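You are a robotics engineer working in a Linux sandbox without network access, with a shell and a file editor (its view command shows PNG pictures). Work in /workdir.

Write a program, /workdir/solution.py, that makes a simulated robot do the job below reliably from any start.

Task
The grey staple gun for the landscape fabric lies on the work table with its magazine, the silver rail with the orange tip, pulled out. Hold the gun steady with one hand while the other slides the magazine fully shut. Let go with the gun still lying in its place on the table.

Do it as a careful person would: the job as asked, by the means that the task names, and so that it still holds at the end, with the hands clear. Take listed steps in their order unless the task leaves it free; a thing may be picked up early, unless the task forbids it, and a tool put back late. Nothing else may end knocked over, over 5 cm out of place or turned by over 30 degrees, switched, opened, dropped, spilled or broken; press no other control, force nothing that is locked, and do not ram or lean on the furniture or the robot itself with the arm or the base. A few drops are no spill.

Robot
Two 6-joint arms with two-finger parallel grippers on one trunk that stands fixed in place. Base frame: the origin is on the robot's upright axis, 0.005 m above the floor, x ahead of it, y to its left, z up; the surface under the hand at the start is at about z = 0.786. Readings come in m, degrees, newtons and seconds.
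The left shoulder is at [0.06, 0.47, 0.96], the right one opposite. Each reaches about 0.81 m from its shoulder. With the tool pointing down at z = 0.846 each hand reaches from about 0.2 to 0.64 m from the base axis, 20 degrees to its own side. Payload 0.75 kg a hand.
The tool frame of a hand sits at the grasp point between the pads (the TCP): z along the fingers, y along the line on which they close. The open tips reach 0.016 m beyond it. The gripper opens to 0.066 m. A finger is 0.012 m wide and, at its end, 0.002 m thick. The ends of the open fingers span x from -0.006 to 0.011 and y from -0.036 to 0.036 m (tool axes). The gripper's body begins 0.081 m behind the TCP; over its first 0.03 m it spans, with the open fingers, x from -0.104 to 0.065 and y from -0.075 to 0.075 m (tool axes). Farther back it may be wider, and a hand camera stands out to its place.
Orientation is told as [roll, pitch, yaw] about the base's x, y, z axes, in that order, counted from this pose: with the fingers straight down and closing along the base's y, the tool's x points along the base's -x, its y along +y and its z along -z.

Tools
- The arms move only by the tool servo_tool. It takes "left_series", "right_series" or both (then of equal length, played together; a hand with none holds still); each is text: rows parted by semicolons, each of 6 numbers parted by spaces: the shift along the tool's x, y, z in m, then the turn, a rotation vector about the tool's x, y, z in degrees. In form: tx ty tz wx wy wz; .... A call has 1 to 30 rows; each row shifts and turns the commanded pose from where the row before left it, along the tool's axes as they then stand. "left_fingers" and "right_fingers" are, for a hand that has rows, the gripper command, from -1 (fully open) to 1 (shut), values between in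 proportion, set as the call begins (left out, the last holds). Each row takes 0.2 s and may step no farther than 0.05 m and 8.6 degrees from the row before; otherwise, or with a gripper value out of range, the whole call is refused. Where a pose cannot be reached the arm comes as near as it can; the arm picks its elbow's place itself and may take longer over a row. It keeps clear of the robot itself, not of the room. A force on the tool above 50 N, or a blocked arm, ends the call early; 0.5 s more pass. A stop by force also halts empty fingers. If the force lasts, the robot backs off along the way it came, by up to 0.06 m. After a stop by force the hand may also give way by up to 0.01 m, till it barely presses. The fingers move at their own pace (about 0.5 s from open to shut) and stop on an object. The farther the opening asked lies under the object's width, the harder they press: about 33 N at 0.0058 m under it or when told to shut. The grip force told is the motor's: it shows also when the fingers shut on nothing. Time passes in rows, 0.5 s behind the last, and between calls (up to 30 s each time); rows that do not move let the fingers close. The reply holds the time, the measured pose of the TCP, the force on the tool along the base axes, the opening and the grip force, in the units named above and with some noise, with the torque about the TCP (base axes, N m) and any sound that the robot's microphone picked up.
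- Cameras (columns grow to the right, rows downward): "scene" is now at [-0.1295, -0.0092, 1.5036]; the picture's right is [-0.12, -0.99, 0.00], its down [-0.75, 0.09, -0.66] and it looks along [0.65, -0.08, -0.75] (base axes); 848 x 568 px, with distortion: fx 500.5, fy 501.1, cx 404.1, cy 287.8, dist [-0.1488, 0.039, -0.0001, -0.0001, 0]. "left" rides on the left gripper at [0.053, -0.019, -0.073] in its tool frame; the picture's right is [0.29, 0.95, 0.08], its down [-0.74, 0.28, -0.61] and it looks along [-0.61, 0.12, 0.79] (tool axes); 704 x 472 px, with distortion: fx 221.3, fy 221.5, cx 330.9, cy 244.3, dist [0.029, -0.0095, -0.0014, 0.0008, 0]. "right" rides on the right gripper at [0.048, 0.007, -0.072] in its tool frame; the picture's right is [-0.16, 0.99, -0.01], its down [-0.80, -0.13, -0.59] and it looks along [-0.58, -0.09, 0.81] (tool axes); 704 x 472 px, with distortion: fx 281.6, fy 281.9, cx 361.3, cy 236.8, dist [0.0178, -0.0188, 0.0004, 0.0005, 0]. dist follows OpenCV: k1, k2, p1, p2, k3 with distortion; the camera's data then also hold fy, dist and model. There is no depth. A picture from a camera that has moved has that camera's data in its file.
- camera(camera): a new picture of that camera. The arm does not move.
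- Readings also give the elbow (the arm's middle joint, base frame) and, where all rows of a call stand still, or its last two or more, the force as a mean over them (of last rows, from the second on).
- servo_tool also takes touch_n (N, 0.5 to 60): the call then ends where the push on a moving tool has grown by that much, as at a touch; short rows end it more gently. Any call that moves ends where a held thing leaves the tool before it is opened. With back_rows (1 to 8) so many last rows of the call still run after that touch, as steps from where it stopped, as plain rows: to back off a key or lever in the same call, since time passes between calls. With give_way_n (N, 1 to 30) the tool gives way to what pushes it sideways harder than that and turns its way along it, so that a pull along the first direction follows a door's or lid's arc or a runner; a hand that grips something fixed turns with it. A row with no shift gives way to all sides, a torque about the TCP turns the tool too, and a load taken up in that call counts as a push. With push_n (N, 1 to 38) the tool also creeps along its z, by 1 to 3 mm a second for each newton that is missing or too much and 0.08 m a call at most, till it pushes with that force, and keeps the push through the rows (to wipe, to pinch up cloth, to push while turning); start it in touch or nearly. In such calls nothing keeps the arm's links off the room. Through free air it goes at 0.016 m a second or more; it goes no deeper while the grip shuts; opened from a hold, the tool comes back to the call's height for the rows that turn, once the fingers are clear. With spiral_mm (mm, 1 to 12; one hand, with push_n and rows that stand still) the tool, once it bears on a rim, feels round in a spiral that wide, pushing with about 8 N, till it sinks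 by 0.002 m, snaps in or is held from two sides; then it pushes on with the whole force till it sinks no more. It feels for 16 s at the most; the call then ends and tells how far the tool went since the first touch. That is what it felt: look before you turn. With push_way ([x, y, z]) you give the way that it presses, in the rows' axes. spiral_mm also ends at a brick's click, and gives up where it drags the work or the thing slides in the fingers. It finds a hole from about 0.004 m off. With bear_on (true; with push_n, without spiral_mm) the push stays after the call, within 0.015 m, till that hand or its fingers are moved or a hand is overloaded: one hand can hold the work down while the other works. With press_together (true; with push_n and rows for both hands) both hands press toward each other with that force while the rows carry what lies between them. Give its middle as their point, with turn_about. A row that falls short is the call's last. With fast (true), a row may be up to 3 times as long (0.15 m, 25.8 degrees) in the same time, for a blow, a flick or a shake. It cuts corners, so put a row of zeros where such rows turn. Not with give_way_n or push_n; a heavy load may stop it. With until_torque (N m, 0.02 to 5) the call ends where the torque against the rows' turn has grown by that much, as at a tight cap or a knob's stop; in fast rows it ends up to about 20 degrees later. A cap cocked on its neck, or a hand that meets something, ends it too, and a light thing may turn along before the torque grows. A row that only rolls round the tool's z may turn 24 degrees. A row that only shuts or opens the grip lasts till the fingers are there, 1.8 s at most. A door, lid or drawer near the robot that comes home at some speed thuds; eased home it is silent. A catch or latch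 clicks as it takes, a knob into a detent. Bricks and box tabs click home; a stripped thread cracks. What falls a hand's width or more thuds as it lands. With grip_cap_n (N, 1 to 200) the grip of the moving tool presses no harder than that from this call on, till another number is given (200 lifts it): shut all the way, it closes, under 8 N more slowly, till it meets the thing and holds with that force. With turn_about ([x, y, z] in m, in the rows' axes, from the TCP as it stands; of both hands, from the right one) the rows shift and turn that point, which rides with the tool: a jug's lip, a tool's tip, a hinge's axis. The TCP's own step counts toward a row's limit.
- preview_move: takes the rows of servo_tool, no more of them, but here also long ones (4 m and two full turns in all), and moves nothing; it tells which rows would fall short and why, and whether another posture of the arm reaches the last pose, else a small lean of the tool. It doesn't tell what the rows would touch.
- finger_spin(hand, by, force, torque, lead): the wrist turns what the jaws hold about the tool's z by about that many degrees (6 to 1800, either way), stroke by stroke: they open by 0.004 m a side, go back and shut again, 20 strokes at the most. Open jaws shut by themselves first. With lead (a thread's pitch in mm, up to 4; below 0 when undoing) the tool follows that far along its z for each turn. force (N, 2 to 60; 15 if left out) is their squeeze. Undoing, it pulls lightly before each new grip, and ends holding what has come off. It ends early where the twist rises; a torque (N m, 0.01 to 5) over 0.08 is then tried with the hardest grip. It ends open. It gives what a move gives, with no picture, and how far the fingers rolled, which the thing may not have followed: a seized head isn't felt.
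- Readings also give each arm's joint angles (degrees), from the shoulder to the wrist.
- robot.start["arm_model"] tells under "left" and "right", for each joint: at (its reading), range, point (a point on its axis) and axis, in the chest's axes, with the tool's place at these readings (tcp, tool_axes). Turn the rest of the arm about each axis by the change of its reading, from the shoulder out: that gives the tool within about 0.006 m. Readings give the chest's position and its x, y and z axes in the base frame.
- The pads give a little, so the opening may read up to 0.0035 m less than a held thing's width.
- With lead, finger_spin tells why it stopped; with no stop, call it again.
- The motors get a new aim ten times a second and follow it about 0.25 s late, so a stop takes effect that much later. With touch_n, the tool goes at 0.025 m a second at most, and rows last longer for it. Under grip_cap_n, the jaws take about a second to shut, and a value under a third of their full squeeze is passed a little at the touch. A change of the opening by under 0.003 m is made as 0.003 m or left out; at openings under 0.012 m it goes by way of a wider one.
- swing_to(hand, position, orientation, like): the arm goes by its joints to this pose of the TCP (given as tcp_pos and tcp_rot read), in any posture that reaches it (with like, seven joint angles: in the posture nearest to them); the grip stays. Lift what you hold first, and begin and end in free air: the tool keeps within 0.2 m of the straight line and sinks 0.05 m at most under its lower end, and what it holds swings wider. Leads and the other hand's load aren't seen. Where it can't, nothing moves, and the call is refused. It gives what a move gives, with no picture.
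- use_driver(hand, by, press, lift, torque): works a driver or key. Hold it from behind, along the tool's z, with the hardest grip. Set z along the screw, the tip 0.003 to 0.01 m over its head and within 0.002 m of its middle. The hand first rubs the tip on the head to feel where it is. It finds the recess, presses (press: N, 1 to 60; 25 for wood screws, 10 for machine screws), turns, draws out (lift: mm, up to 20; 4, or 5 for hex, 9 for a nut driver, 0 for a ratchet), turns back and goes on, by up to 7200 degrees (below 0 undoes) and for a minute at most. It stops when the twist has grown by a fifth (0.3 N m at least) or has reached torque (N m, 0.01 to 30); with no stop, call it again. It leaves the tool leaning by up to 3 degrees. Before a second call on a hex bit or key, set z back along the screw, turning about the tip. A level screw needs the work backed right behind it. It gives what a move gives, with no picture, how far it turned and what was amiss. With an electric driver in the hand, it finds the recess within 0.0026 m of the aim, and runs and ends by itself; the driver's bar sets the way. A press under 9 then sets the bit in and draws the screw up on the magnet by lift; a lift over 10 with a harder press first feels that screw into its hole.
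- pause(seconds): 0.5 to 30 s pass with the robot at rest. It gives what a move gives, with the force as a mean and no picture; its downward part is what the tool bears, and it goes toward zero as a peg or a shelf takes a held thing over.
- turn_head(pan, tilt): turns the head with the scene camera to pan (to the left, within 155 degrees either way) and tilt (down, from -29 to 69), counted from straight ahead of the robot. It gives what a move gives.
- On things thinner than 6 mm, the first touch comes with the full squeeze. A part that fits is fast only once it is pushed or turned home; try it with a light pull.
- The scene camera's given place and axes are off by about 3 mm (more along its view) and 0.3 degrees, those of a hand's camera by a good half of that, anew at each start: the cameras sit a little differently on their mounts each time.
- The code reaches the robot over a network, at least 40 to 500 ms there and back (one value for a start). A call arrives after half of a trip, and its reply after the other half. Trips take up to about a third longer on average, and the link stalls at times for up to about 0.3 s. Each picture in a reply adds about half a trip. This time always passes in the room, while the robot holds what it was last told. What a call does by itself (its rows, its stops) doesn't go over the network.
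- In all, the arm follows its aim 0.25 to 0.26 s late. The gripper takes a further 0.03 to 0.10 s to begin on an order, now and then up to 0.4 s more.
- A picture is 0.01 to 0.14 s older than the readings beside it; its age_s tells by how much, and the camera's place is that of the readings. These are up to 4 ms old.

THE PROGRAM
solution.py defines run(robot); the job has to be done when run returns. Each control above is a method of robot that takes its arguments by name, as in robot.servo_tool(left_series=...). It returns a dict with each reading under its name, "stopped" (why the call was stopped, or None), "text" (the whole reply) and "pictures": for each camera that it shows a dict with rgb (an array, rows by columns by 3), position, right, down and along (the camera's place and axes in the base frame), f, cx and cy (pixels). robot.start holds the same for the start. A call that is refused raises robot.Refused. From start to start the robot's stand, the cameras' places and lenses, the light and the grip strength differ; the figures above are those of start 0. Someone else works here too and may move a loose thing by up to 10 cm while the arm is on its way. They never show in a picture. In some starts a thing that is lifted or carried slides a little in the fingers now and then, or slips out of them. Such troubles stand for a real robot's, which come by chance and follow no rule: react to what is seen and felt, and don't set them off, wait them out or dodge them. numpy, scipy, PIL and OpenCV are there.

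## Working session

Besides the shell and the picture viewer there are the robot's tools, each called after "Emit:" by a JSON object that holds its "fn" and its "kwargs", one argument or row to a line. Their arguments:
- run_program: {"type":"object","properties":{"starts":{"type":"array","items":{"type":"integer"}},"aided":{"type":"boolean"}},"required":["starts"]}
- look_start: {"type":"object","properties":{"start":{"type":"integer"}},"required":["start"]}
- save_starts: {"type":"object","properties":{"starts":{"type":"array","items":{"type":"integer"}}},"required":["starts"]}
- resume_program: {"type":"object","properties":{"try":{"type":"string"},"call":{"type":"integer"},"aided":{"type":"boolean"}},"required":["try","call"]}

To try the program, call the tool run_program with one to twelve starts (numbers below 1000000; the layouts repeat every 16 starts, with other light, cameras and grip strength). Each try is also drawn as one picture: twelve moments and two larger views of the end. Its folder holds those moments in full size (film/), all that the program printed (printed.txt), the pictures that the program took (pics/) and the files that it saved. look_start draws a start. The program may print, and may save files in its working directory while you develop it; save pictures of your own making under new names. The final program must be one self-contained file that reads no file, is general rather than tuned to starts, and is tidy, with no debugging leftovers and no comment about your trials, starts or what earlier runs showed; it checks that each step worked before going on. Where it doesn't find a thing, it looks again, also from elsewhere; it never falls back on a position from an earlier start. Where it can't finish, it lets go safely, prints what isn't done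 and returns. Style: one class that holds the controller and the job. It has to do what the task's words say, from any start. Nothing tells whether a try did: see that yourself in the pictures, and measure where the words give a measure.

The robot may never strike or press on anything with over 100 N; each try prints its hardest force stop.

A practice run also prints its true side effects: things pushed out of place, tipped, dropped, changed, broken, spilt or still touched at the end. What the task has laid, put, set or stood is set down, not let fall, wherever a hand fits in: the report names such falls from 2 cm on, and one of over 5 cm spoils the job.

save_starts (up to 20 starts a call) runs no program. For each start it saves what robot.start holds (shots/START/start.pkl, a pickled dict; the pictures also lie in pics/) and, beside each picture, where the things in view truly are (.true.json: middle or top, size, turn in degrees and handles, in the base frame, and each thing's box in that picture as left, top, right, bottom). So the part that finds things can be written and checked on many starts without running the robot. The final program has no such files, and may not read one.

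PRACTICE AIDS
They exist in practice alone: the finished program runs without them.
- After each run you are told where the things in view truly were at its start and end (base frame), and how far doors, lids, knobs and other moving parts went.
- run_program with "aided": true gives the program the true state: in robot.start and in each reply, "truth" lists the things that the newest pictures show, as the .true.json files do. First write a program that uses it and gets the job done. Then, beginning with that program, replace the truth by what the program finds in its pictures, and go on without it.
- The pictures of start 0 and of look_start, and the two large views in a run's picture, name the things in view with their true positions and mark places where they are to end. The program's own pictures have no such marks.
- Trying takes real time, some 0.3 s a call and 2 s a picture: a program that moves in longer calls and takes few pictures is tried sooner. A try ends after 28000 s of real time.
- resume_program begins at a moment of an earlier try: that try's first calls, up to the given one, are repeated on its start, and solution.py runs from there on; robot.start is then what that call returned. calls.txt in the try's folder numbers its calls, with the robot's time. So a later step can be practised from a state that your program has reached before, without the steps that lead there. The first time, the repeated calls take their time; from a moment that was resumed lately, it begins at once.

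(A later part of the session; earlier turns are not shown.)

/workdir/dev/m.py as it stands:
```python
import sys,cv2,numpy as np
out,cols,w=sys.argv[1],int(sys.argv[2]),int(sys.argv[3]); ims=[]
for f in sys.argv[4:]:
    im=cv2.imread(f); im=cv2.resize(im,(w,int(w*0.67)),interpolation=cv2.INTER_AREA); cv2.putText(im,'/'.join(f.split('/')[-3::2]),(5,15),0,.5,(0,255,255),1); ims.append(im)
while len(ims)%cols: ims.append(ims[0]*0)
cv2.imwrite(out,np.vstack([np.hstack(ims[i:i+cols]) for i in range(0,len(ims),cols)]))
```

Emit:
{"fn": "run_program", "kwargs": {
  "starts": [71212,82461,93710,104959,215200,326401,437605,548811,660002,771207,882412,993617]
}}

```text
start 71212: the program ran to its end; ended at 47 s after 62 calls; force stops 0; side effects: none; picture: runs/012_start71212/film.png
truly, at the start (base frame, m): staple gun middle [0.379, 0.108, 0.809], turned 93.0 degrees; staple magazine middle [0.447, -0.026, 0.809], slid to 0.0944 (shut 0.0, open 0.101); staple gun lever middle [0.308, 0.093, 0.809], turned to -0.0 degrees (shut 0.0, open 27.0); magazine catch middle [0.431, -0.077, 0.809], slid to -0.0 (shut 0.0, open 0.005); sanding block middle [0.382, 0.436, 0.809], turned -87.0 degrees; staple strip middle [0.647, 0.31, 0.804], turned -71.0 degrees
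truly, at the end (base frame, m): staple gun middle [0.382, 0.113, 0.809], turned 93.0 degrees; staple magazine middle [0.445, 0.072, 0.809], slid to 0.0007 (shut 0.0, open 0.101); magazine catch middle [0.429, 0.021, 0.809], slid to -0.0 (shut 0.0, open 0.005); staple gun lever middle [0.311, 0.097, 0.809], turned to -0.0 degrees (shut 0.0, open 27.0); staple strip middle [0.647, 0.31, 0.804], turned -71.0 degrees; staple box middle [0.657, 0.313, 0.804], turned -71.0 degrees; staple strip middle [0.667, 0.316, 0.804], turned -71.0 degrees; sanding block middle [0.382, 0.436, 0.809], turned -87.0 degrees; herb box middle [0.845, 0.211, 0.865], turned -87.0 degrees; clay pot middle [0.601, 0.465, 0.848], turned -28.0 degrees
truly, parts that move: staple magazine slides from 0 (shut) to 101 (open) mm: 94.4 at the start, 0.7 to 94.4 on the way, 0.7 at the end; staple gun lever turns from 0 (shut) to 27 (open) degrees: -0 at the start, -0 to -0 on the way, -0 at the end; magazine catch slides from 0 (shut) to 5 (open) mm: -0 at the start, -0 to -0 on the way, -0 at the end
The magazine is shut and the gun lies on the table.

start 82461: the program ran to its end; ended at 51 s after 60 calls; force stops 0; side effects: none; picture: runs/012_start82461/film.png
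truly, at the start (base frame, m): staple gun middle [0.367, 0.133, 0.77], turned 93.0 degrees; staple magazine middle [0.431, 0.004, 0.77], slid to 0.0894 (shut 0.0, open 0.097); staple gun lever middle [0.298, 0.119, 0.77], turned to -0.0 degrees (shut 0.0, open 27.0); magazine catch middle [0.415, -0.044, 0.77], slid to -0.0 (shut 0.0, open 0.005); sanding block middle [0.372, 0.449, 0.77], turned -87.0 degrees; staple strip middle [0.581, 0.348, 0.764], turned -127.0 degrees; staple box middle [0.588, 0.343, 0.764], turned -127.0 degrees; staple strip middle [0.595, 0.338, 0.764], turned -127.0 degrees; wood glue bottle middle [0.589, 0.461, 0.906], turned -139.0 degrees
truly, at the end (base frame, m): staple gun middle [0.367, 0.134, 0.77], turned 93.0 degrees; staple magazine middle [0.427, 0.095, 0.77], slid to 0.0007 (shut 0.0, open 0.097); magazine catch middle [0.412, 0.046, 0.77], slid to -0.0 (shut 0.0, open 0.005); staple gun lever middle [0.298, 0.119, 0.77], turned to -0.0 degrees (shut 0.0, open 27.0); staple strip middle [0.581, 0.348, 0.764], turned -127.0 degrees; staple box middle [0.588, 0.343, 0.764], turned -127.0 degrees; sanding block middle [0.372, 0.449, 0.77], turned -87.0 degrees; wood glue bottle middle [0.589, 0.461, 0.906], turned -139.0 degrees; herb box middle [0.817, 0.228, 0.824], turned -87.0 degrees
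truly, parts that move: staple magazine slides from 0 (shut) to 97 (open) mm: 89.4 at the start, 0.7 to 89.4 on the way, 0.7 at the end; staple gun lever turns from 0 (shut) to 27 (open) degrees: -0 at the start, -0 to -0 on the way, -0 at the end; magazine catch slides from 0 (shut) to 5 (open) mm: -0 at the start, -0 to -0 on the way, -0 at the end
The magazine is shut and the gun lies on the table.

start 93710: the program ran to its end; ended at 71 s after 64 calls; force stops 0; side effects: none; picture: runs/012_start93710/film.png
truly, at the start (base frame, m): staple gun middle [0.372, 0.105, 0.909], turned 93.0 degrees; staple magazine middle [0.448, -0.053, 0.909], slid to 0.1131 (shut 0.0, open 0.113); staple gun lever middle [0.292, 0.089, 0.909], turned to -0.0 degrees (shut 0.0, open 27.0); magazine catch middle [0.429, -0.11, 0.909], slid to -0.0 (shut 0.0, open 0.005); spray can cap middle [0.63, 0.249, 1.069], turned -97.0 degrees; black paint can middle [0.63, 0.249, 0.985], turned -97.0 degrees; filler tin middle [0.667, -0.037, 0.963], turned -147.0 degrees; sanding block middle [0.378, 0.473, 0.908], turned -87.0 degrees
truly, at the end (base frame, m): staple gun middle [0.375, 0.109, 0.909], turned 93.0 degrees; staple magazine middle [0.446, 0.063, 0.909], slid to 0.0008 (shut 0.0, open 0.113); magazine catch middle [0.428, 0.006, 0.909], slid to -0.0 (shut 0.0, open 0.005); staple gun lever middle [0.295, 0.092, 0.909], turned to -0.0 degrees (shut 0.0, open 27.0); filler tin middle [0.667, -0.037, 0.963], turned -147.0 degrees; black paint can middle [0.63, 0.249, 0.985], turned -97.0 degrees; spray can cap middle [0.63, 0.249, 1.069], turned -97.0 degrees; sanding block middle [0.378, 0.473, 0.908], turned -87.0 degrees
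truly, parts that move: staple magazine slides from 0 (shut) to 113 (open) mm: 113.1 at the start, 0.8 to 113.1 on the way, 0.8 at the end; staple gun lever turns from 0 (shut) to 27 (open) degrees: -0 at the start, -0 to -0 on the way, -0 at the end; magazine catch slides from 0 (shut) to 5 (open) mm: -0 at the start, -0 to -0 on the way, -0 at the end
The magazine is shut and the gun lies on the table.

start 104959: the program ran to its end; ended at 50 s after 62 calls; force stops 0; side effects: none; picture: runs/012_start104959/film.png
truly, at the start (base frame, m): staple gun middle [0.363, 0.151, 0.773], turned 92.0 degrees; staple magazine middle [0.427, 0.013, 0.773], slid to 0.0979 (shut 0.0, open 0.098); spray can cap middle [0.627, 0.264, 0.981], turned 119.0 degrees; magazine catch middle [0.41, -0.036, 0.773], slid to -0.0 (shut 0.0, open 0.005); sanding block middle [0.371, 0.469, 0.773], turned -88.0 degrees; staple gun lever middle [0.294, 0.137, 0.773], turned to -0.0 degrees (shut 0.0, open 27.0); wasp spray can middle [0.627, 0.264, 0.873], turned 119.0 degrees; staple strip middle [0.593, 0.379, 0.766], turned -58.0 degrees; staple box middle [0.601, 0.384, 0.766], turned -58.0 degrees; staple strip middle [0.61, 0.389, 0.766], turned -58.0 degrees
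truly, at the end (base frame, m): staple gun middle [0.364, 0.152, 0.773], turned 92.0 degrees; staple magazine middle [0.424, 0.111, 0.773], slid to 0.0007 (shut 0.0, open 0.098); magazine catch middle [0.408, 0.062, 0.773], slid to -0.0 (shut 0.0, open 0.005); staple gun lever middle [0.295, 0.138, 0.773], turned to -0.0 degrees (shut 0.0, open 27.0); wasp spray can middle [0.627, 0.264, 0.873], turned 119.0 degrees; spray can cap middle [0.627, 0.264, 0.981], turned 119.0 degrees; staple strip middle [0.593, 0.379, 0.766], turned -58.0 degrees; staple box middle [0.601, 0.384, 0.766], turned -58.0 degrees; sanding block middle [0.371, 0.469, 0.773], turned -88.0 degrees; herb box middle [0.818, 0.242, 0.827], turned -88.0 degrees
truly, parts that move: staple magazine slides from 0 (shut) to 98 (open) mm: 97.9 at the start, 0.7 to 97.9 on the way, 0.7 at the end; magazine catch slides from 0 (shut) to 5 (open) mm: -0 at the start, -0 to -0 on the way, -0 at the end; staple gun lever turns from 0 (shut) to 27 (open) degrees: -0 at the start, -0 to -0 on the way, -0 at the end
The magazine is shut and the gun lies on the table.

start 215200: the program ran to its end; ended at 50 s after 64 calls; force stops 0; side effects: none; picture: runs/012_start215200/film.png
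truly, at the start (base frame, m): staple gun middle [0.397, 0.014, 0.8], turned 83.0 degrees; staple magazine middle [0.442, -0.131, 0.8], slid to 0.0957 (shut 0.0, open 0.101); staple gun lever middle [0.325, 0.011, 0.8], turned to -0.0 degrees (shut 0.0, open 27.0); magazine catch middle [0.418, -0.179, 0.8], slid to -0.0 (shut 0.0, open 0.005); sanding block middle [0.456, 0.338, 0.799], turned -97.0 degrees; walnut stain tin middle [0.661, -0.181, 0.843], turned 145.0 degrees; staple strip middle [0.654, 0.203, 0.794], turned -117.0 degrees; staple box middle [0.662, 0.199, 0.794], turned -117.0 degrees; staple strip middle [0.67, 0.195, 0.794], turned -117.0 degrees
truly, at the end (base frame, m): staple gun middle [0.399, 0.015, 0.8], turned 87.0 degrees; staple magazine middle [0.457, -0.032, 0.8], slid to 0.0007 (shut 0.0, open 0.101); magazine catch middle [0.435, -0.082, 0.8], slid to -0.0 (shut 0.0, open 0.005); staple gun lever middle [0.326, 0.008, 0.8], turned to -0.0 degrees (shut 0.0, open 27.0); walnut stain tin middle [0.661, -0.181, 0.843], turned 145.0 degrees; staple box middle [0.662, 0.199, 0.794], turned -117.0 degrees; sanding block middle [0.456, 0.338, 0.799], turned -97.0 degrees; herb box middle [0.87, 0.083, 0.856], turned -95.0 degrees
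truly, parts that move: staple magazine slides from 0 (shut) to 101 (open) mm: 95.7 at the start, 0.7 to 95.7 on the way, 0.7 at the end; staple gun lever turns from 0 (shut) to 27 (open) degrees: -0 at the start, -0 to -0 on the way, -0 at the end; magazine catch slides from 0 (shut) to 5 (open) mm: -0 at the start, -0 to -0 on the way, -0 at the end
The magazine is shut and the gun lies on the table.

start 326401: the program ran to its end; ended at 90 s after 95 calls; force stops 0; side effects: none; picture: runs/012_start326401/film.png
truly, at the start (base frame, m): staple gun middle [0.44, 0.166, 0.894], turned 83.0 degrees; staple magazine middle [0.489, 0.004, 0.894], slid to 0.1069 (shut 0.0, open 0.112); staple gun lever middle [0.359, 0.162, 0.894], turned to -0.0 degrees (shut 0.0, open 27.0); magazine catch middle [0.462, -0.049, 0.894], slid to -0.0 (shut 0.0, open 0.005); wasp spray can middle [0.655, 0.207, 1.01], turned 98.0 degrees; spray can cap middle [0.655, 0.207, 1.133], turned 98.0 degrees; sanding block middle [0.504, 0.525, 0.895], turned -97.0 degrees; staple strip middle [0.733, 0.338, 0.888], turned -102.0 degrees; staple box middle [0.743, 0.336, 0.888], turned -102.0 degrees; staple strip middle [0.753, 0.334, 0.888], turned -102.0 degrees
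truly, at the end (base frame, m): staple gun middle [0.443, 0.171, 0.894], turned 83.0 degrees; staple magazine middle [0.504, 0.114, 0.894], slid to 0.0008 (shut 0.0, open 0.112); magazine catch middle [0.477, 0.061, 0.894], slid to -0.0 (shut 0.0, open 0.005); staple gun lever middle [0.362, 0.168, 0.894], turned to -0.0 degrees (shut 0.0, open 27.0); wasp spray can middle [0.655, 0.207, 1.01], turned 98.0 degrees; spray can cap middle [0.655, 0.207, 1.133], turned 98.0 degrees; staple strip middle [0.753, 0.334, 0.888], turned -102.0 degrees; sanding block middle [0.504, 0.525, 0.895], turned -97.0 degrees
truly, parts that move: staple magazine slides from 0 (shut) to 112 (open) mm: 106.9 at the start, 0.8 to 106.9 on the way, 0.8 at the end; staple gun lever turns from 0 (shut) to 27 (open) degrees: -0 at the start, -0 to -0 on the way, -0 at the end; magazine catch slides from 0 (shut) to 5 (open) mm: -0 at the start, -0 to -0 on the way, -0 at the end
The magazine is shut and the gun lies on the table.

start 437605: the program ran to its end; ended at 56 s after 64 calls; force stops 0; side effects: none; picture: runs/012_start437605/film.png
truly, at the start (base frame, m): staple gun middle [0.392, 0.127, 0.864], turned 96.0 degrees; staple magazine middle [0.473, -0.019, 0.864], slid to 0.1079 (shut 0.0, open 0.108); staple gun lever middle [0.317, 0.107, 0.864], turned to -0.0 degrees (shut 0.0, open 27.0); magazine catch middle [0.459, -0.075, 0.864], slid to -0.0 (shut 0.0, open 0.005); sanding block middle [0.377, 0.478, 0.864], turned -84.0 degrees; walnut stain tin middle [0.658, 0.205, 0.909], turned -74.0 degrees; staple strip middle [0.624, 0.407, 0.858], turned -97.0 degrees; staple box middle [0.633, 0.406, 0.858], turned -97.0 degrees; staple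 strip middle [0.643, 0.405, 0.858], turned -97.0 degrees; oak stain tin middle [0.702, -0.006, 0.909], turned -18.0 degrees
truly, at the end (base frame, m): staple gun middle [0.393, 0.132, 0.864], turned 96.0 degrees; staple magazine middle [0.463, 0.092, 0.864], slid to 0.0008 (shut 0.0, open 0.108); magazine catch middle [0.449, 0.036, 0.864], slid to -0.0 (shut 0.0, open 0.005); staple gun lever middle [0.318, 0.111, 0.864], turned to -0.0 degrees (shut 0.0, open 27.0); walnut stain tin middle [0.658, 0.205, 0.909], turned -74.0 degrees; oak stain tin middle [0.702, -0.006, 0.909], turned -18.0 degrees; staple strip middle [0.624, 0.407, 0.858], turned -97.0 degrees; staple box middle [0.633, 0.406, 0.858], turned -97.0 degrees; staple strip middle [0.643, 0.405, 0.858], turned -97.0 degrees; sanding block middle [0.377, 0.478, 0.864], turned -84.0 degrees
truly, parts that move: staple magazine slides from 0 (shut) to 108 (open) mm: 107.9 at the start, 0.8 to 107.9 on the way, 0.8 at the end; staple gun lever turns from 0 (shut) to 27 (open) degrees: -0 at the start, -0 to -0 on the way, -0 at the end; magazine catch slides from 0 (shut) to 5 (open) mm: -0 at the start, -0 to -0 on the way, -0 at the end
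The magazine is shut and the gun lies on the table.

start 548811: the program ran to its end; ended at 51 s after 62 calls; force stops 0; side effects: none; picture: runs/012_start548811/film.png
truly, at the start (base frame, m): staple gun middle [0.373, 0.118, 0.856], turned 85.0 degrees; staple magazine middle [0.426, -0.042, 0.856], slid to 0.1085 (shut 0.0, open 0.109); magazine catch middle [0.401, -0.094, 0.856], slid to -0.0 (shut 0.0, open 0.005); staple gun lever middle [0.295, 0.112, 0.856], turned to -0.0 degrees (shut 0.0, open 27.0); oak stain tin middle [0.656, 0.204, 0.901], turned 22.0 degrees
truly, at the end (base frame, m): staple gun middle [0.376, 0.122, 0.856], turned 86.0 degrees; staple magazine middle [0.439, 0.07, 0.856], slid to 0.0008 (shut 0.0, open 0.109); magazine catch middle [0.415, 0.018, 0.856], slid to -0.0 (shut 0.0, open 0.005); staple gun lever middle [0.298, 0.114, 0.856], turned to -0.0 degrees (shut 0.0, open 27.0); oak stain tin middle [0.656, 0.204, 0.901], turned 22.0 degrees; sanding block middle [0.424, 0.468, 0.857], turned -95.0 degrees
truly, parts that move: staple magazine slides from 0 (shut) to 109 (open) mm: 108.5 at the start, 0.8 to 108.5 on the way, 0.8 at the end; magazine catch slides from 0 (shut) to 5 (open) mm: -0 at the start, -0 to -0 on the way, -0 at the end; staple gun lever turns from 0 (shut) to 27 (open) degrees: -0 at the start, -0 to -0 on the way, -0 at the end
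The magazine is shut and the gun lies on the table.

start 660002: the program ran to its end; ended at 47 s after 60 calls; force stops 0; side effects: none; picture: runs/012_start660002/film.png
truly, at the start (base frame, m): staple gun middle [0.319, 0.121, 0.766], turned 86.0 degrees; staple magazine middle [0.366, -0.023, 0.766], slid to 0.0975 (shut 0.0, open 0.098); jug cap middle [0.554, 0.503, 1.023], turned 118.0 degrees; sanding block middle [0.362, 0.435, 0.766], turned -94.0 degrees; staple strip middle [0.593, 0.359, 0.761], turned -42.0 degrees; magazine catch middle [0.345, -0.069, 0.766], slid to -0.0 (shut 0.0, open 0.005); staple box middle [0.599, 0.366, 0.76], turned -42.0 degrees; staple strip middle [0.605, 0.372, 0.761], turned -42.0 degrees; motor oil jug middle [0.528, 0.552, 0.894], turned 118.0 degrees; staple gun lever middle [0.249, 0.115, 0.766], turned to -0.0 degrees (shut 0.0, open 27.0); herb box middle [0.779, 0.124, 0.82], turned -94.0 degrees
truly, at the end (base frame, m): staple gun middle [0.32, 0.125, 0.766], turned 87.0 degrees; staple magazine middle [0.376, 0.079, 0.766], slid to 0.0007 (shut 0.0, open 0.098); magazine catch middle [0.355, 0.032, 0.766], slid to -0.0 (shut 0.0, open 0.005); staple gun lever middle [0.25, 0.118, 0.766], turned to -0.0 degrees (shut 0.0, open 27.0); sanding block middle [0.362, 0.435, 0.766], turned -94.0 degrees; herb box middle [0.779, 0.124, 0.82], turned -94.0 degrees
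truly, parts that move: staple magazine slides from 0 (shut) to 98 (open) mm: 97.5 at the start, 0.7 to 97.5 on the way, 0.7 at the end; magazine catch slides from 0 (shut) to 5 (open) mm: -0 at the start, -0 to -0 on the way, -0 at the end; staple gun lever turns from 0 (shut) to 27 (open) degrees: -0 at the start, -0 to -0 on the way, -0 at the end
The magazine is shut and the gun lies on the table.

start 771207: the program ran to its end; ended at 61 s after 58 calls; force stops 0; side effects: none; picture: runs/012_start771207/film.png
truly, at the start (base frame, m): staple gun middle [0.312, 0.101, 0.776], turned 91.0 degrees; staple magazine middle [0.371, -0.034, 0.776], slid to 0.0937 (shut 0.0, open 0.097); magazine catch middle [0.354, -0.082, 0.776], slid to -0.0 (shut 0.0, open 0.005); staple gun lever middle [0.243, 0.089, 0.776], turned to -0.0 degrees (shut 0.0, open 27.0); sanding block middle [0.328, 0.415, 0.776], turned -89.0 degrees; staple strip middle [0.569, 0.334, 0.771], turned -89.0 degrees; staple box middle [0.577, 0.334, 0.771], turned -89.0 degrees; staple strip middle [0.586, 0.335, 0.771], turned -89.0 degrees; small spray bottle middle [0.53, 0.48, 0.866], turned -153.0 degrees; small spray bottle trigger middle [0.555, 0.493, 0.929], turned to -0.0 degrees (shut 0.0, open 20.0); herb box middle [0.763, 0.179, 0.83], turned -89.0 degrees; large landscape fabric sheet middle [0.663, -0.423, 0.767], its own corners [[0.456, -0.676, 0.776], [0.453, -0.168, 0.764], [0.466, -0.167, 0.781], [0.469, -0.675, 0.776]], 18% lying open
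truly, at the end (base frame, m): staple gun middle [0.313, 0.102, 0.776], turned 91.0 degrees; staple magazine middle [0.372, 0.061, 0.776], slid to 0.0007 (shut 0.0, open 0.097); magazine catch middle [0.355, 0.013, 0.776], slid to -0.0 (shut 0.0, open 0.005); staple gun lever middle [0.244, 0.09, 0.776], turned to -0.0 degrees (shut 0.0, open 27.0); sanding block middle [0.328, 0.415, 0.776], turned -89.0 degrees; herb box middle [0.763, 0.179, 0.83], turned -89.0 degrees
truly, parts that move: staple magazine slides from 0 (shut) to 97 (open) mm: 93.7 at the start, 0.7 to 93.7 on the way, 0.7 at the end; magazine catch slides from 0 (shut) to 5 (open) mm: -0 at the start, -0 to -0 on the way, -0 at the end; staple gun lever turns from 0 (shut) to 27 (open) degrees: -0 at the start, -0 to -0 on the way, -0 at the end; small spray bottle trigger turns from 0 (shut) to 20 (open) degrees: -0 at the start, -0 to -0 on the way, -0 at the end
The magazine is shut and the gun lies on the table.

start 882412: the program ran to its end; ended at 59 s after 60 calls; force stops 0; side effects: none; picture: runs/012_start882412/film.png
truly, at the start (base frame, m): staple gun middle [0.379, 0.108, 0.809], turned 93.0 degrees; staple magazine middle [0.447, -0.026, 0.809], slid to 0.0944 (shut 0.0, open 0.101); staple gun lever middle [0.308, 0.093, 0.809], turned to -0.0 degrees (shut 0.0, open 27.0); magazine catch middle [0.431, -0.077, 0.809], slid to -0.0 (shut 0.0, open 0.005); sanding block middle [0.382, 0.436, 0.809], turned -87.0 degrees; staple strip middle [0.647, 0.31, 0.804], turned -71.0 degrees; staple box middle [0.657, 0.313, 0.804], turned -71.0 degrees; staple strip middle [0.667, 0.316, 0.804], turned -71.0 degrees; clay pot middle [0.601, 0.465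, 0.848], turned -28.0 degrees
truly, at the end (base frame, m): staple gun middle [0.381, 0.112, 0.809], turned 93.0 degrees; staple magazine middle [0.444, 0.072, 0.809], slid to 0.0007 (shut 0.0, open 0.101); magazine catch middle [0.428, 0.021, 0.809], slid to -0.0 (shut 0.0, open 0.005); staple gun lever middle [0.311, 0.097, 0.809], turned to -0.0 degrees (shut 0.0, open 27.0); staple box middle [0.657, 0.313, 0.804], turned -71.0 degrees; sanding block middle [0.382, 0.436, 0.809], turned -87.0 degrees; herb box middle [0.845, 0.211, 0.865], turned -87.0 degrees; clay pot middle [0.601, 0.465, 0.848], turned -28.0 degrees
truly, parts that move: staple magazine slides from 0 (shut) to 101 (open) mm: 94.4 at the start, 0.7 to 94.4 on the way, 0.7 at the end; staple gun lever turns from 0 (shut) to 27 (open) degrees: -0 at the start, -0 to -0 on the way, -0 at the end; magazine catch slides from 0 (shut) to 5 (open) mm: -0 at the start, -0 to -0 on the way, -0 at the end
The magazine is shut and the gun lies on the table.

start 993617: the program ran to its end; ended at 48 s after 64 calls; force stops 0; side effects: none; picture: runs/012_start993617/film.png
truly, at the start (base frame, m): staple gun middle [0.44, 0.166, 0.894], turned 83.0 degrees; staple magazine middle [0.489, 0.004, 0.894], slid to 0.1069 (shut 0.0, open 0.112); staple gun lever middle [0.359, 0.162, 0.894], turned to -0.0 degrees (shut 0.0, open 27.0); magazine catch middle [0.462, -0.049, 0.894], slid to -0.0 (shut 0.0, open 0.005); wasp spray can middle [0.655, 0.207, 1.01], turned 98.0 degrees; spray can cap middle [0.655, 0.207, 1.133], turned 98.0 degrees; sanding block middle [0.504, 0.525, 0.895], turned -97.0 degrees; staple strip middle [0.733, 0.338, 0.888], turned -102.0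 degrees; staple box middle [0.743, 0.336, 0.888], turned -102.0 degrees; staple strip middle [0.753, 0.334, 0.888], turned -102.0 degrees
truly, at the end (base frame, m): staple gun middle [0.442, 0.17, 0.894], turned 83.0 degrees; staple magazine middle [0.504, 0.113, 0.894], slid to 0.0008 (shut 0.0, open 0.112); magazine catch middle [0.477, 0.06, 0.894], slid to -0.0 (shut 0.0, open 0.005); staple gun lever middle [0.361, 0.166, 0.894], turned to -0.0 degrees (shut 0.0, open 27.0); wasp spray can middle [0.655, 0.207, 1.01], turned 98.0 degrees; spray can cap middle [0.655, 0.207, 1.133], turned 98.0 degrees; staple box middle [0.743, 0.336, 0.888], turned -102.0 degrees; sanding block middle [0.504, 0.525, 0.895], turned -97.0 degrees
truly, parts that move: staple magazine slides from 0 (shut) to 112 (open) mm: 106.9 at the start, 0.8 to 106.9 on the way, 0.8 at the end; staple gun lever turns from 0 (shut) to 27 (open) degrees: -0 at the start, -0 to -0 on the way, -0 at the end; magazine catch slides from 0 (shut) to 5 (open) mm: -0 at the start, -0 to -0 on the way, -0 at the end
The magazine is shut and the gun lies on the table.
```

View /workdir/runs/012_start326401/film.png

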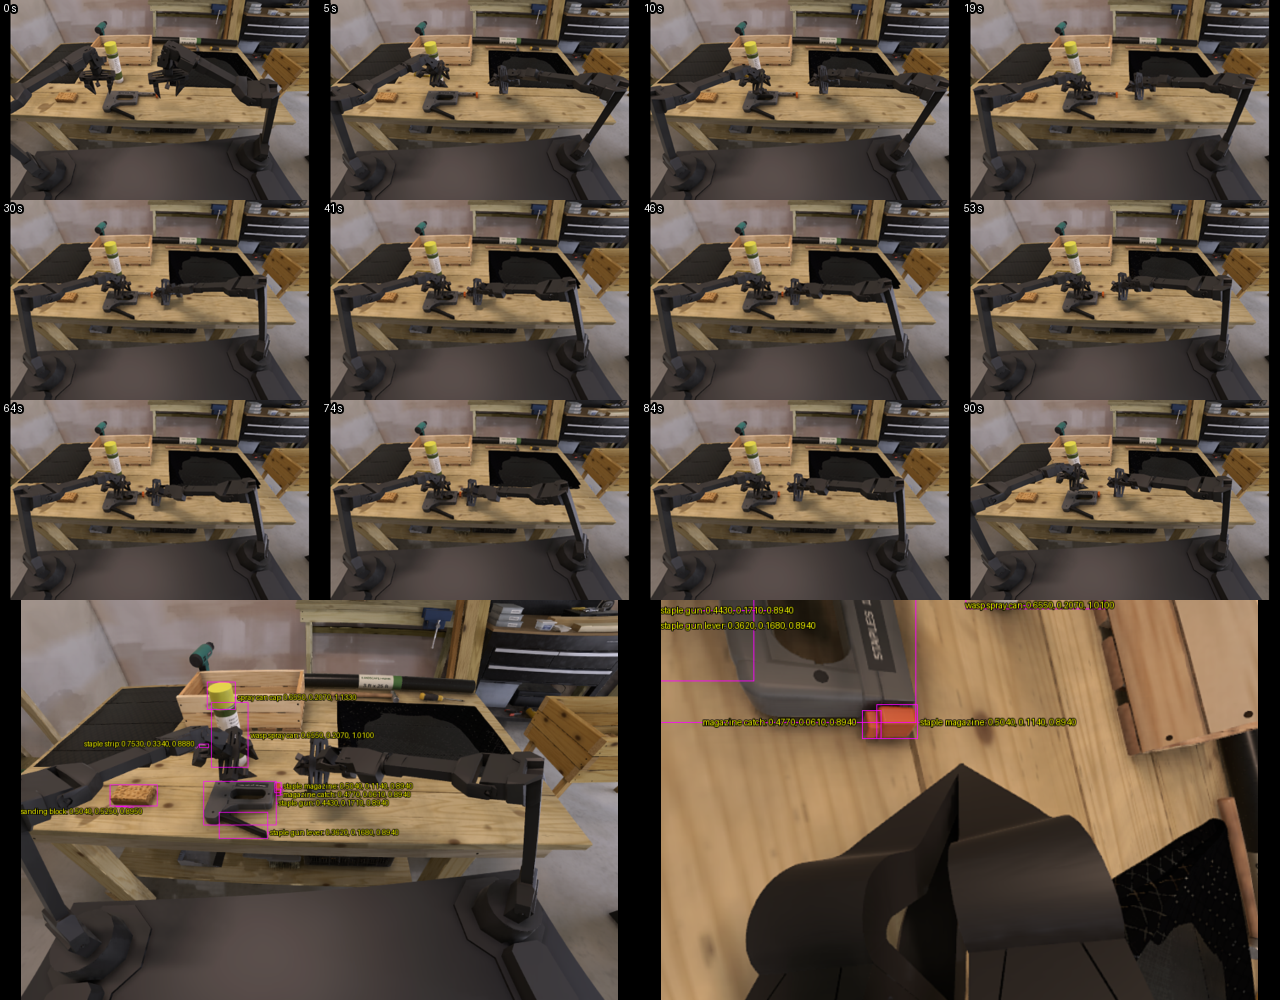

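```bash
cd /workdir/runs/012_start326401 && cat calls.txt | tr '\n' '|' ; echo; ls pics | grep png | tr '\n' ' '; cat printed.txt
```

```text
1 0.2 s camera|2 4.8 s servo_tool|3 5.1 s camera|4 5.5 s camera|5 6.1 s camera|6 7.7 s servo_tool|7 7.9 s camera|8 8.4 s camera|9 9.8 s servo_tool|10 10.1 s camera|11 10.6 s camera|12 11.9 s servo_tool|13 12.1 s camera|14 12.6 s camera|15 14.7 s servo_tool|16 14.9 s camera|17 16.7 s servo_tool|18 17.0 s camera|19 19.0 s servo_tool|20 19.3 s camera|21 20.7 s servo_tool|22 21.0 s camera|23 22.3 s servo_tool|24 22.6 s camera|25 23.9 s servo_tool|26 24.2 s camera|27 25.9 s servo_tool|28 26.2 s camera|29 28.0 s servo_tool|30 28.3 s camera|31 30.3 s servo_tool|32 30.5 s camera|33 32.3 s servo_tool|34 32.6 s camera|35 34.0 s servo_tool|36 34.3 s camera|37 35.7 s servo_tool|38 35.9 s camera|39 37.3 s servo_tool|40 37.6 s camera|41 39.0 s servo_tool|42 39.3 s camera|43 40.6 s servo_tool|44 40.9 s camera|45 42.3 s servo_tool|46 42.6 s camera|47 44.0 s servo_tool|48 44.3 s camera|49 45.7 s servo_tool|50 46.0 s camera|51 47.4 s servo_tool|52 47.6 s camera|53 49.0 s servo_tool|54 50.9 s servo_tool|55 52.1 s servo_tool|56 52.4 s camera|57 52.9 s camera|58 54.6 s servo_tool|59 54.8 s camera|60 56.4 s servo_tool|61 56.7 s camera|62 58.5 s servo_tool|63 58.8 s camera|64 60.4 s servo_tool|65 60.6 s camera|66 61.8 s servo_tool|67 62.1 s camera|68 63.3 s servo_tool|69 63.6 s camera|70 65.0 s servo_tool|71 65.2 s camera|72 66.8 s servo_tool|73 67.2 s camera|74 68.6 s servo_tool|75 68.9 s camera|76 70.3 s servo_tool|77 70.5 s camera|78 72.0 s servo_tool|79 72.2 s camera|80 73.6 s servo_tool|81 73.9 s camera|82 75.3 s servo_tool|83 75.6 s camera|84 77.0 s servo_tool|85 77.3 s camera|86 78.7 s servo_tool|87 78.9 s camera|88 81.1 s servo_tool|89 82.9 s servo_tool|90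 84.1 s servo_tool|91 84.4 s camera|92 84.9 s camera|93 86.5 s servo_tool|94 89.0 s servo_tool|95 89.2 s camera|
000_left.png 000_right.png 000_scene.png 001_scene.png 003_scene.png 004_left.png 005_right.png 007_scene.png 008_left.png 010_scene.png 011_left.png 013_scene.png 014_left.png 016_left.png 018_left.png 021_right.png 023_right.png 025_right.png 027_right.png 030_right.png 032_right.png 035_right.png 037_right.png 039_right.png 042_right.png 044_right.png 046_right.png 048_right.png 051_right.png 053_right.png 055_right.png 058_right.png 063_right.png 064_scene.png 066_right.png 068_right.png 071_right.png 073_right.png 075_right.png 077_right.png 080_right.png 082_right.png 085_right.png 087_right.png 089_right.png 092_right.png 094_right.png 096_right.png 099_right.png 104_right.png 105_scene.png 108_right.png The magazine is shut and the gun lies on the table.
```

```bash
cd /workdir/dev && cp main.py main_v7_final24.py && cat main.py dbg.py > ../solution.py; cd ../runs/012_start326401/pics && python3 /workdir/dev/m.py /tmp/a.png 4 420 042_right.png 046_right.png 048_right.png 051_right.png 053_right.png 055_right.png 058_right.png 063_right.png 089_right.png 094_right.png 096_right.png 099_right.png
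```

```text
(no output)
```

Emit:
{"fn": "run_program", "kwargs": {
  "starts": [326401],
  "aided": true
}}

```text
start 326401: the program ran to its end; ended at 66 s after 68 calls; force stops 0; side effects: none; picture: runs/013_start326401/film.png
truly, at the start (base frame, m): staple gun middle [0.44, 0.166, 0.894], turned 83.0 degrees; staple magazine middle [0.489, 0.004, 0.894], slid to 0.1069 (shut 0.0, open 0.112); staple gun lever middle [0.359, 0.162, 0.894], turned to -0.0 degrees (shut 0.0, open 27.0); magazine catch middle [0.462, -0.049, 0.894], slid to -0.0 (shut 0.0, open 0.005); wasp spray can middle [0.655, 0.207, 1.01], turned 98.0 degrees; spray can cap middle [0.655, 0.207, 1.133], turned 98.0 degrees; sanding block middle [0.504, 0.525, 0.895], turned -97.0 degrees; staple strip middle [0.733, 0.338, 0.888], turned -102.0 degrees; staple box middle [0.743, 0.336, 0.888], turned -102.0 degrees; staple strip middle [0.753, 0.334, 0.888], turned -102.0 degrees
truly, at the end (base frame, m): staple gun middle [0.442, 0.172, 0.894], turned 83.0 degrees; staple magazine middle [0.504, 0.115, 0.894], slid to 0.0008 (shut 0.0, open 0.112); magazine catch middle [0.477, 0.063, 0.894], slid to -0.0 (shut 0.0, open 0.005); staple gun lever middle [0.361, 0.168, 0.894], turned to -0.0 degrees (shut 0.0, open 27.0); wasp spray can middle [0.655, 0.207, 1.01], turned 98.0 degrees; spray can cap middle [0.655, 0.207, 1.133], turned 98.0 degrees; staple box middle [0.743, 0.336, 0.888], turned -102.0 degrees; staple strip middle [0.753, 0.334, 0.888], turned -102.0 degrees; sanding block middle [0.504, 0.525, 0.895], turned -97.0 degrees
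truly, parts that move: staple magazine slides from 0 (shut) to 112 (open) mm: 106.9 at the start, 0.8 to 106.9 on the way, 0.8 at the end; staple gun lever turns from 0 (shut) to 27 (open) degrees: -0 at the start, -0 to -0 on the way, -0 at the end; magazine catch slides from 0 (shut) to 5 (open) mm: -0 at the start, -0 to -0 on the way, -0 at the end
#57 push_home t53 {'heard': 'thud'}
The magazine is shut and the gun lies on the table.
fmax 41
```

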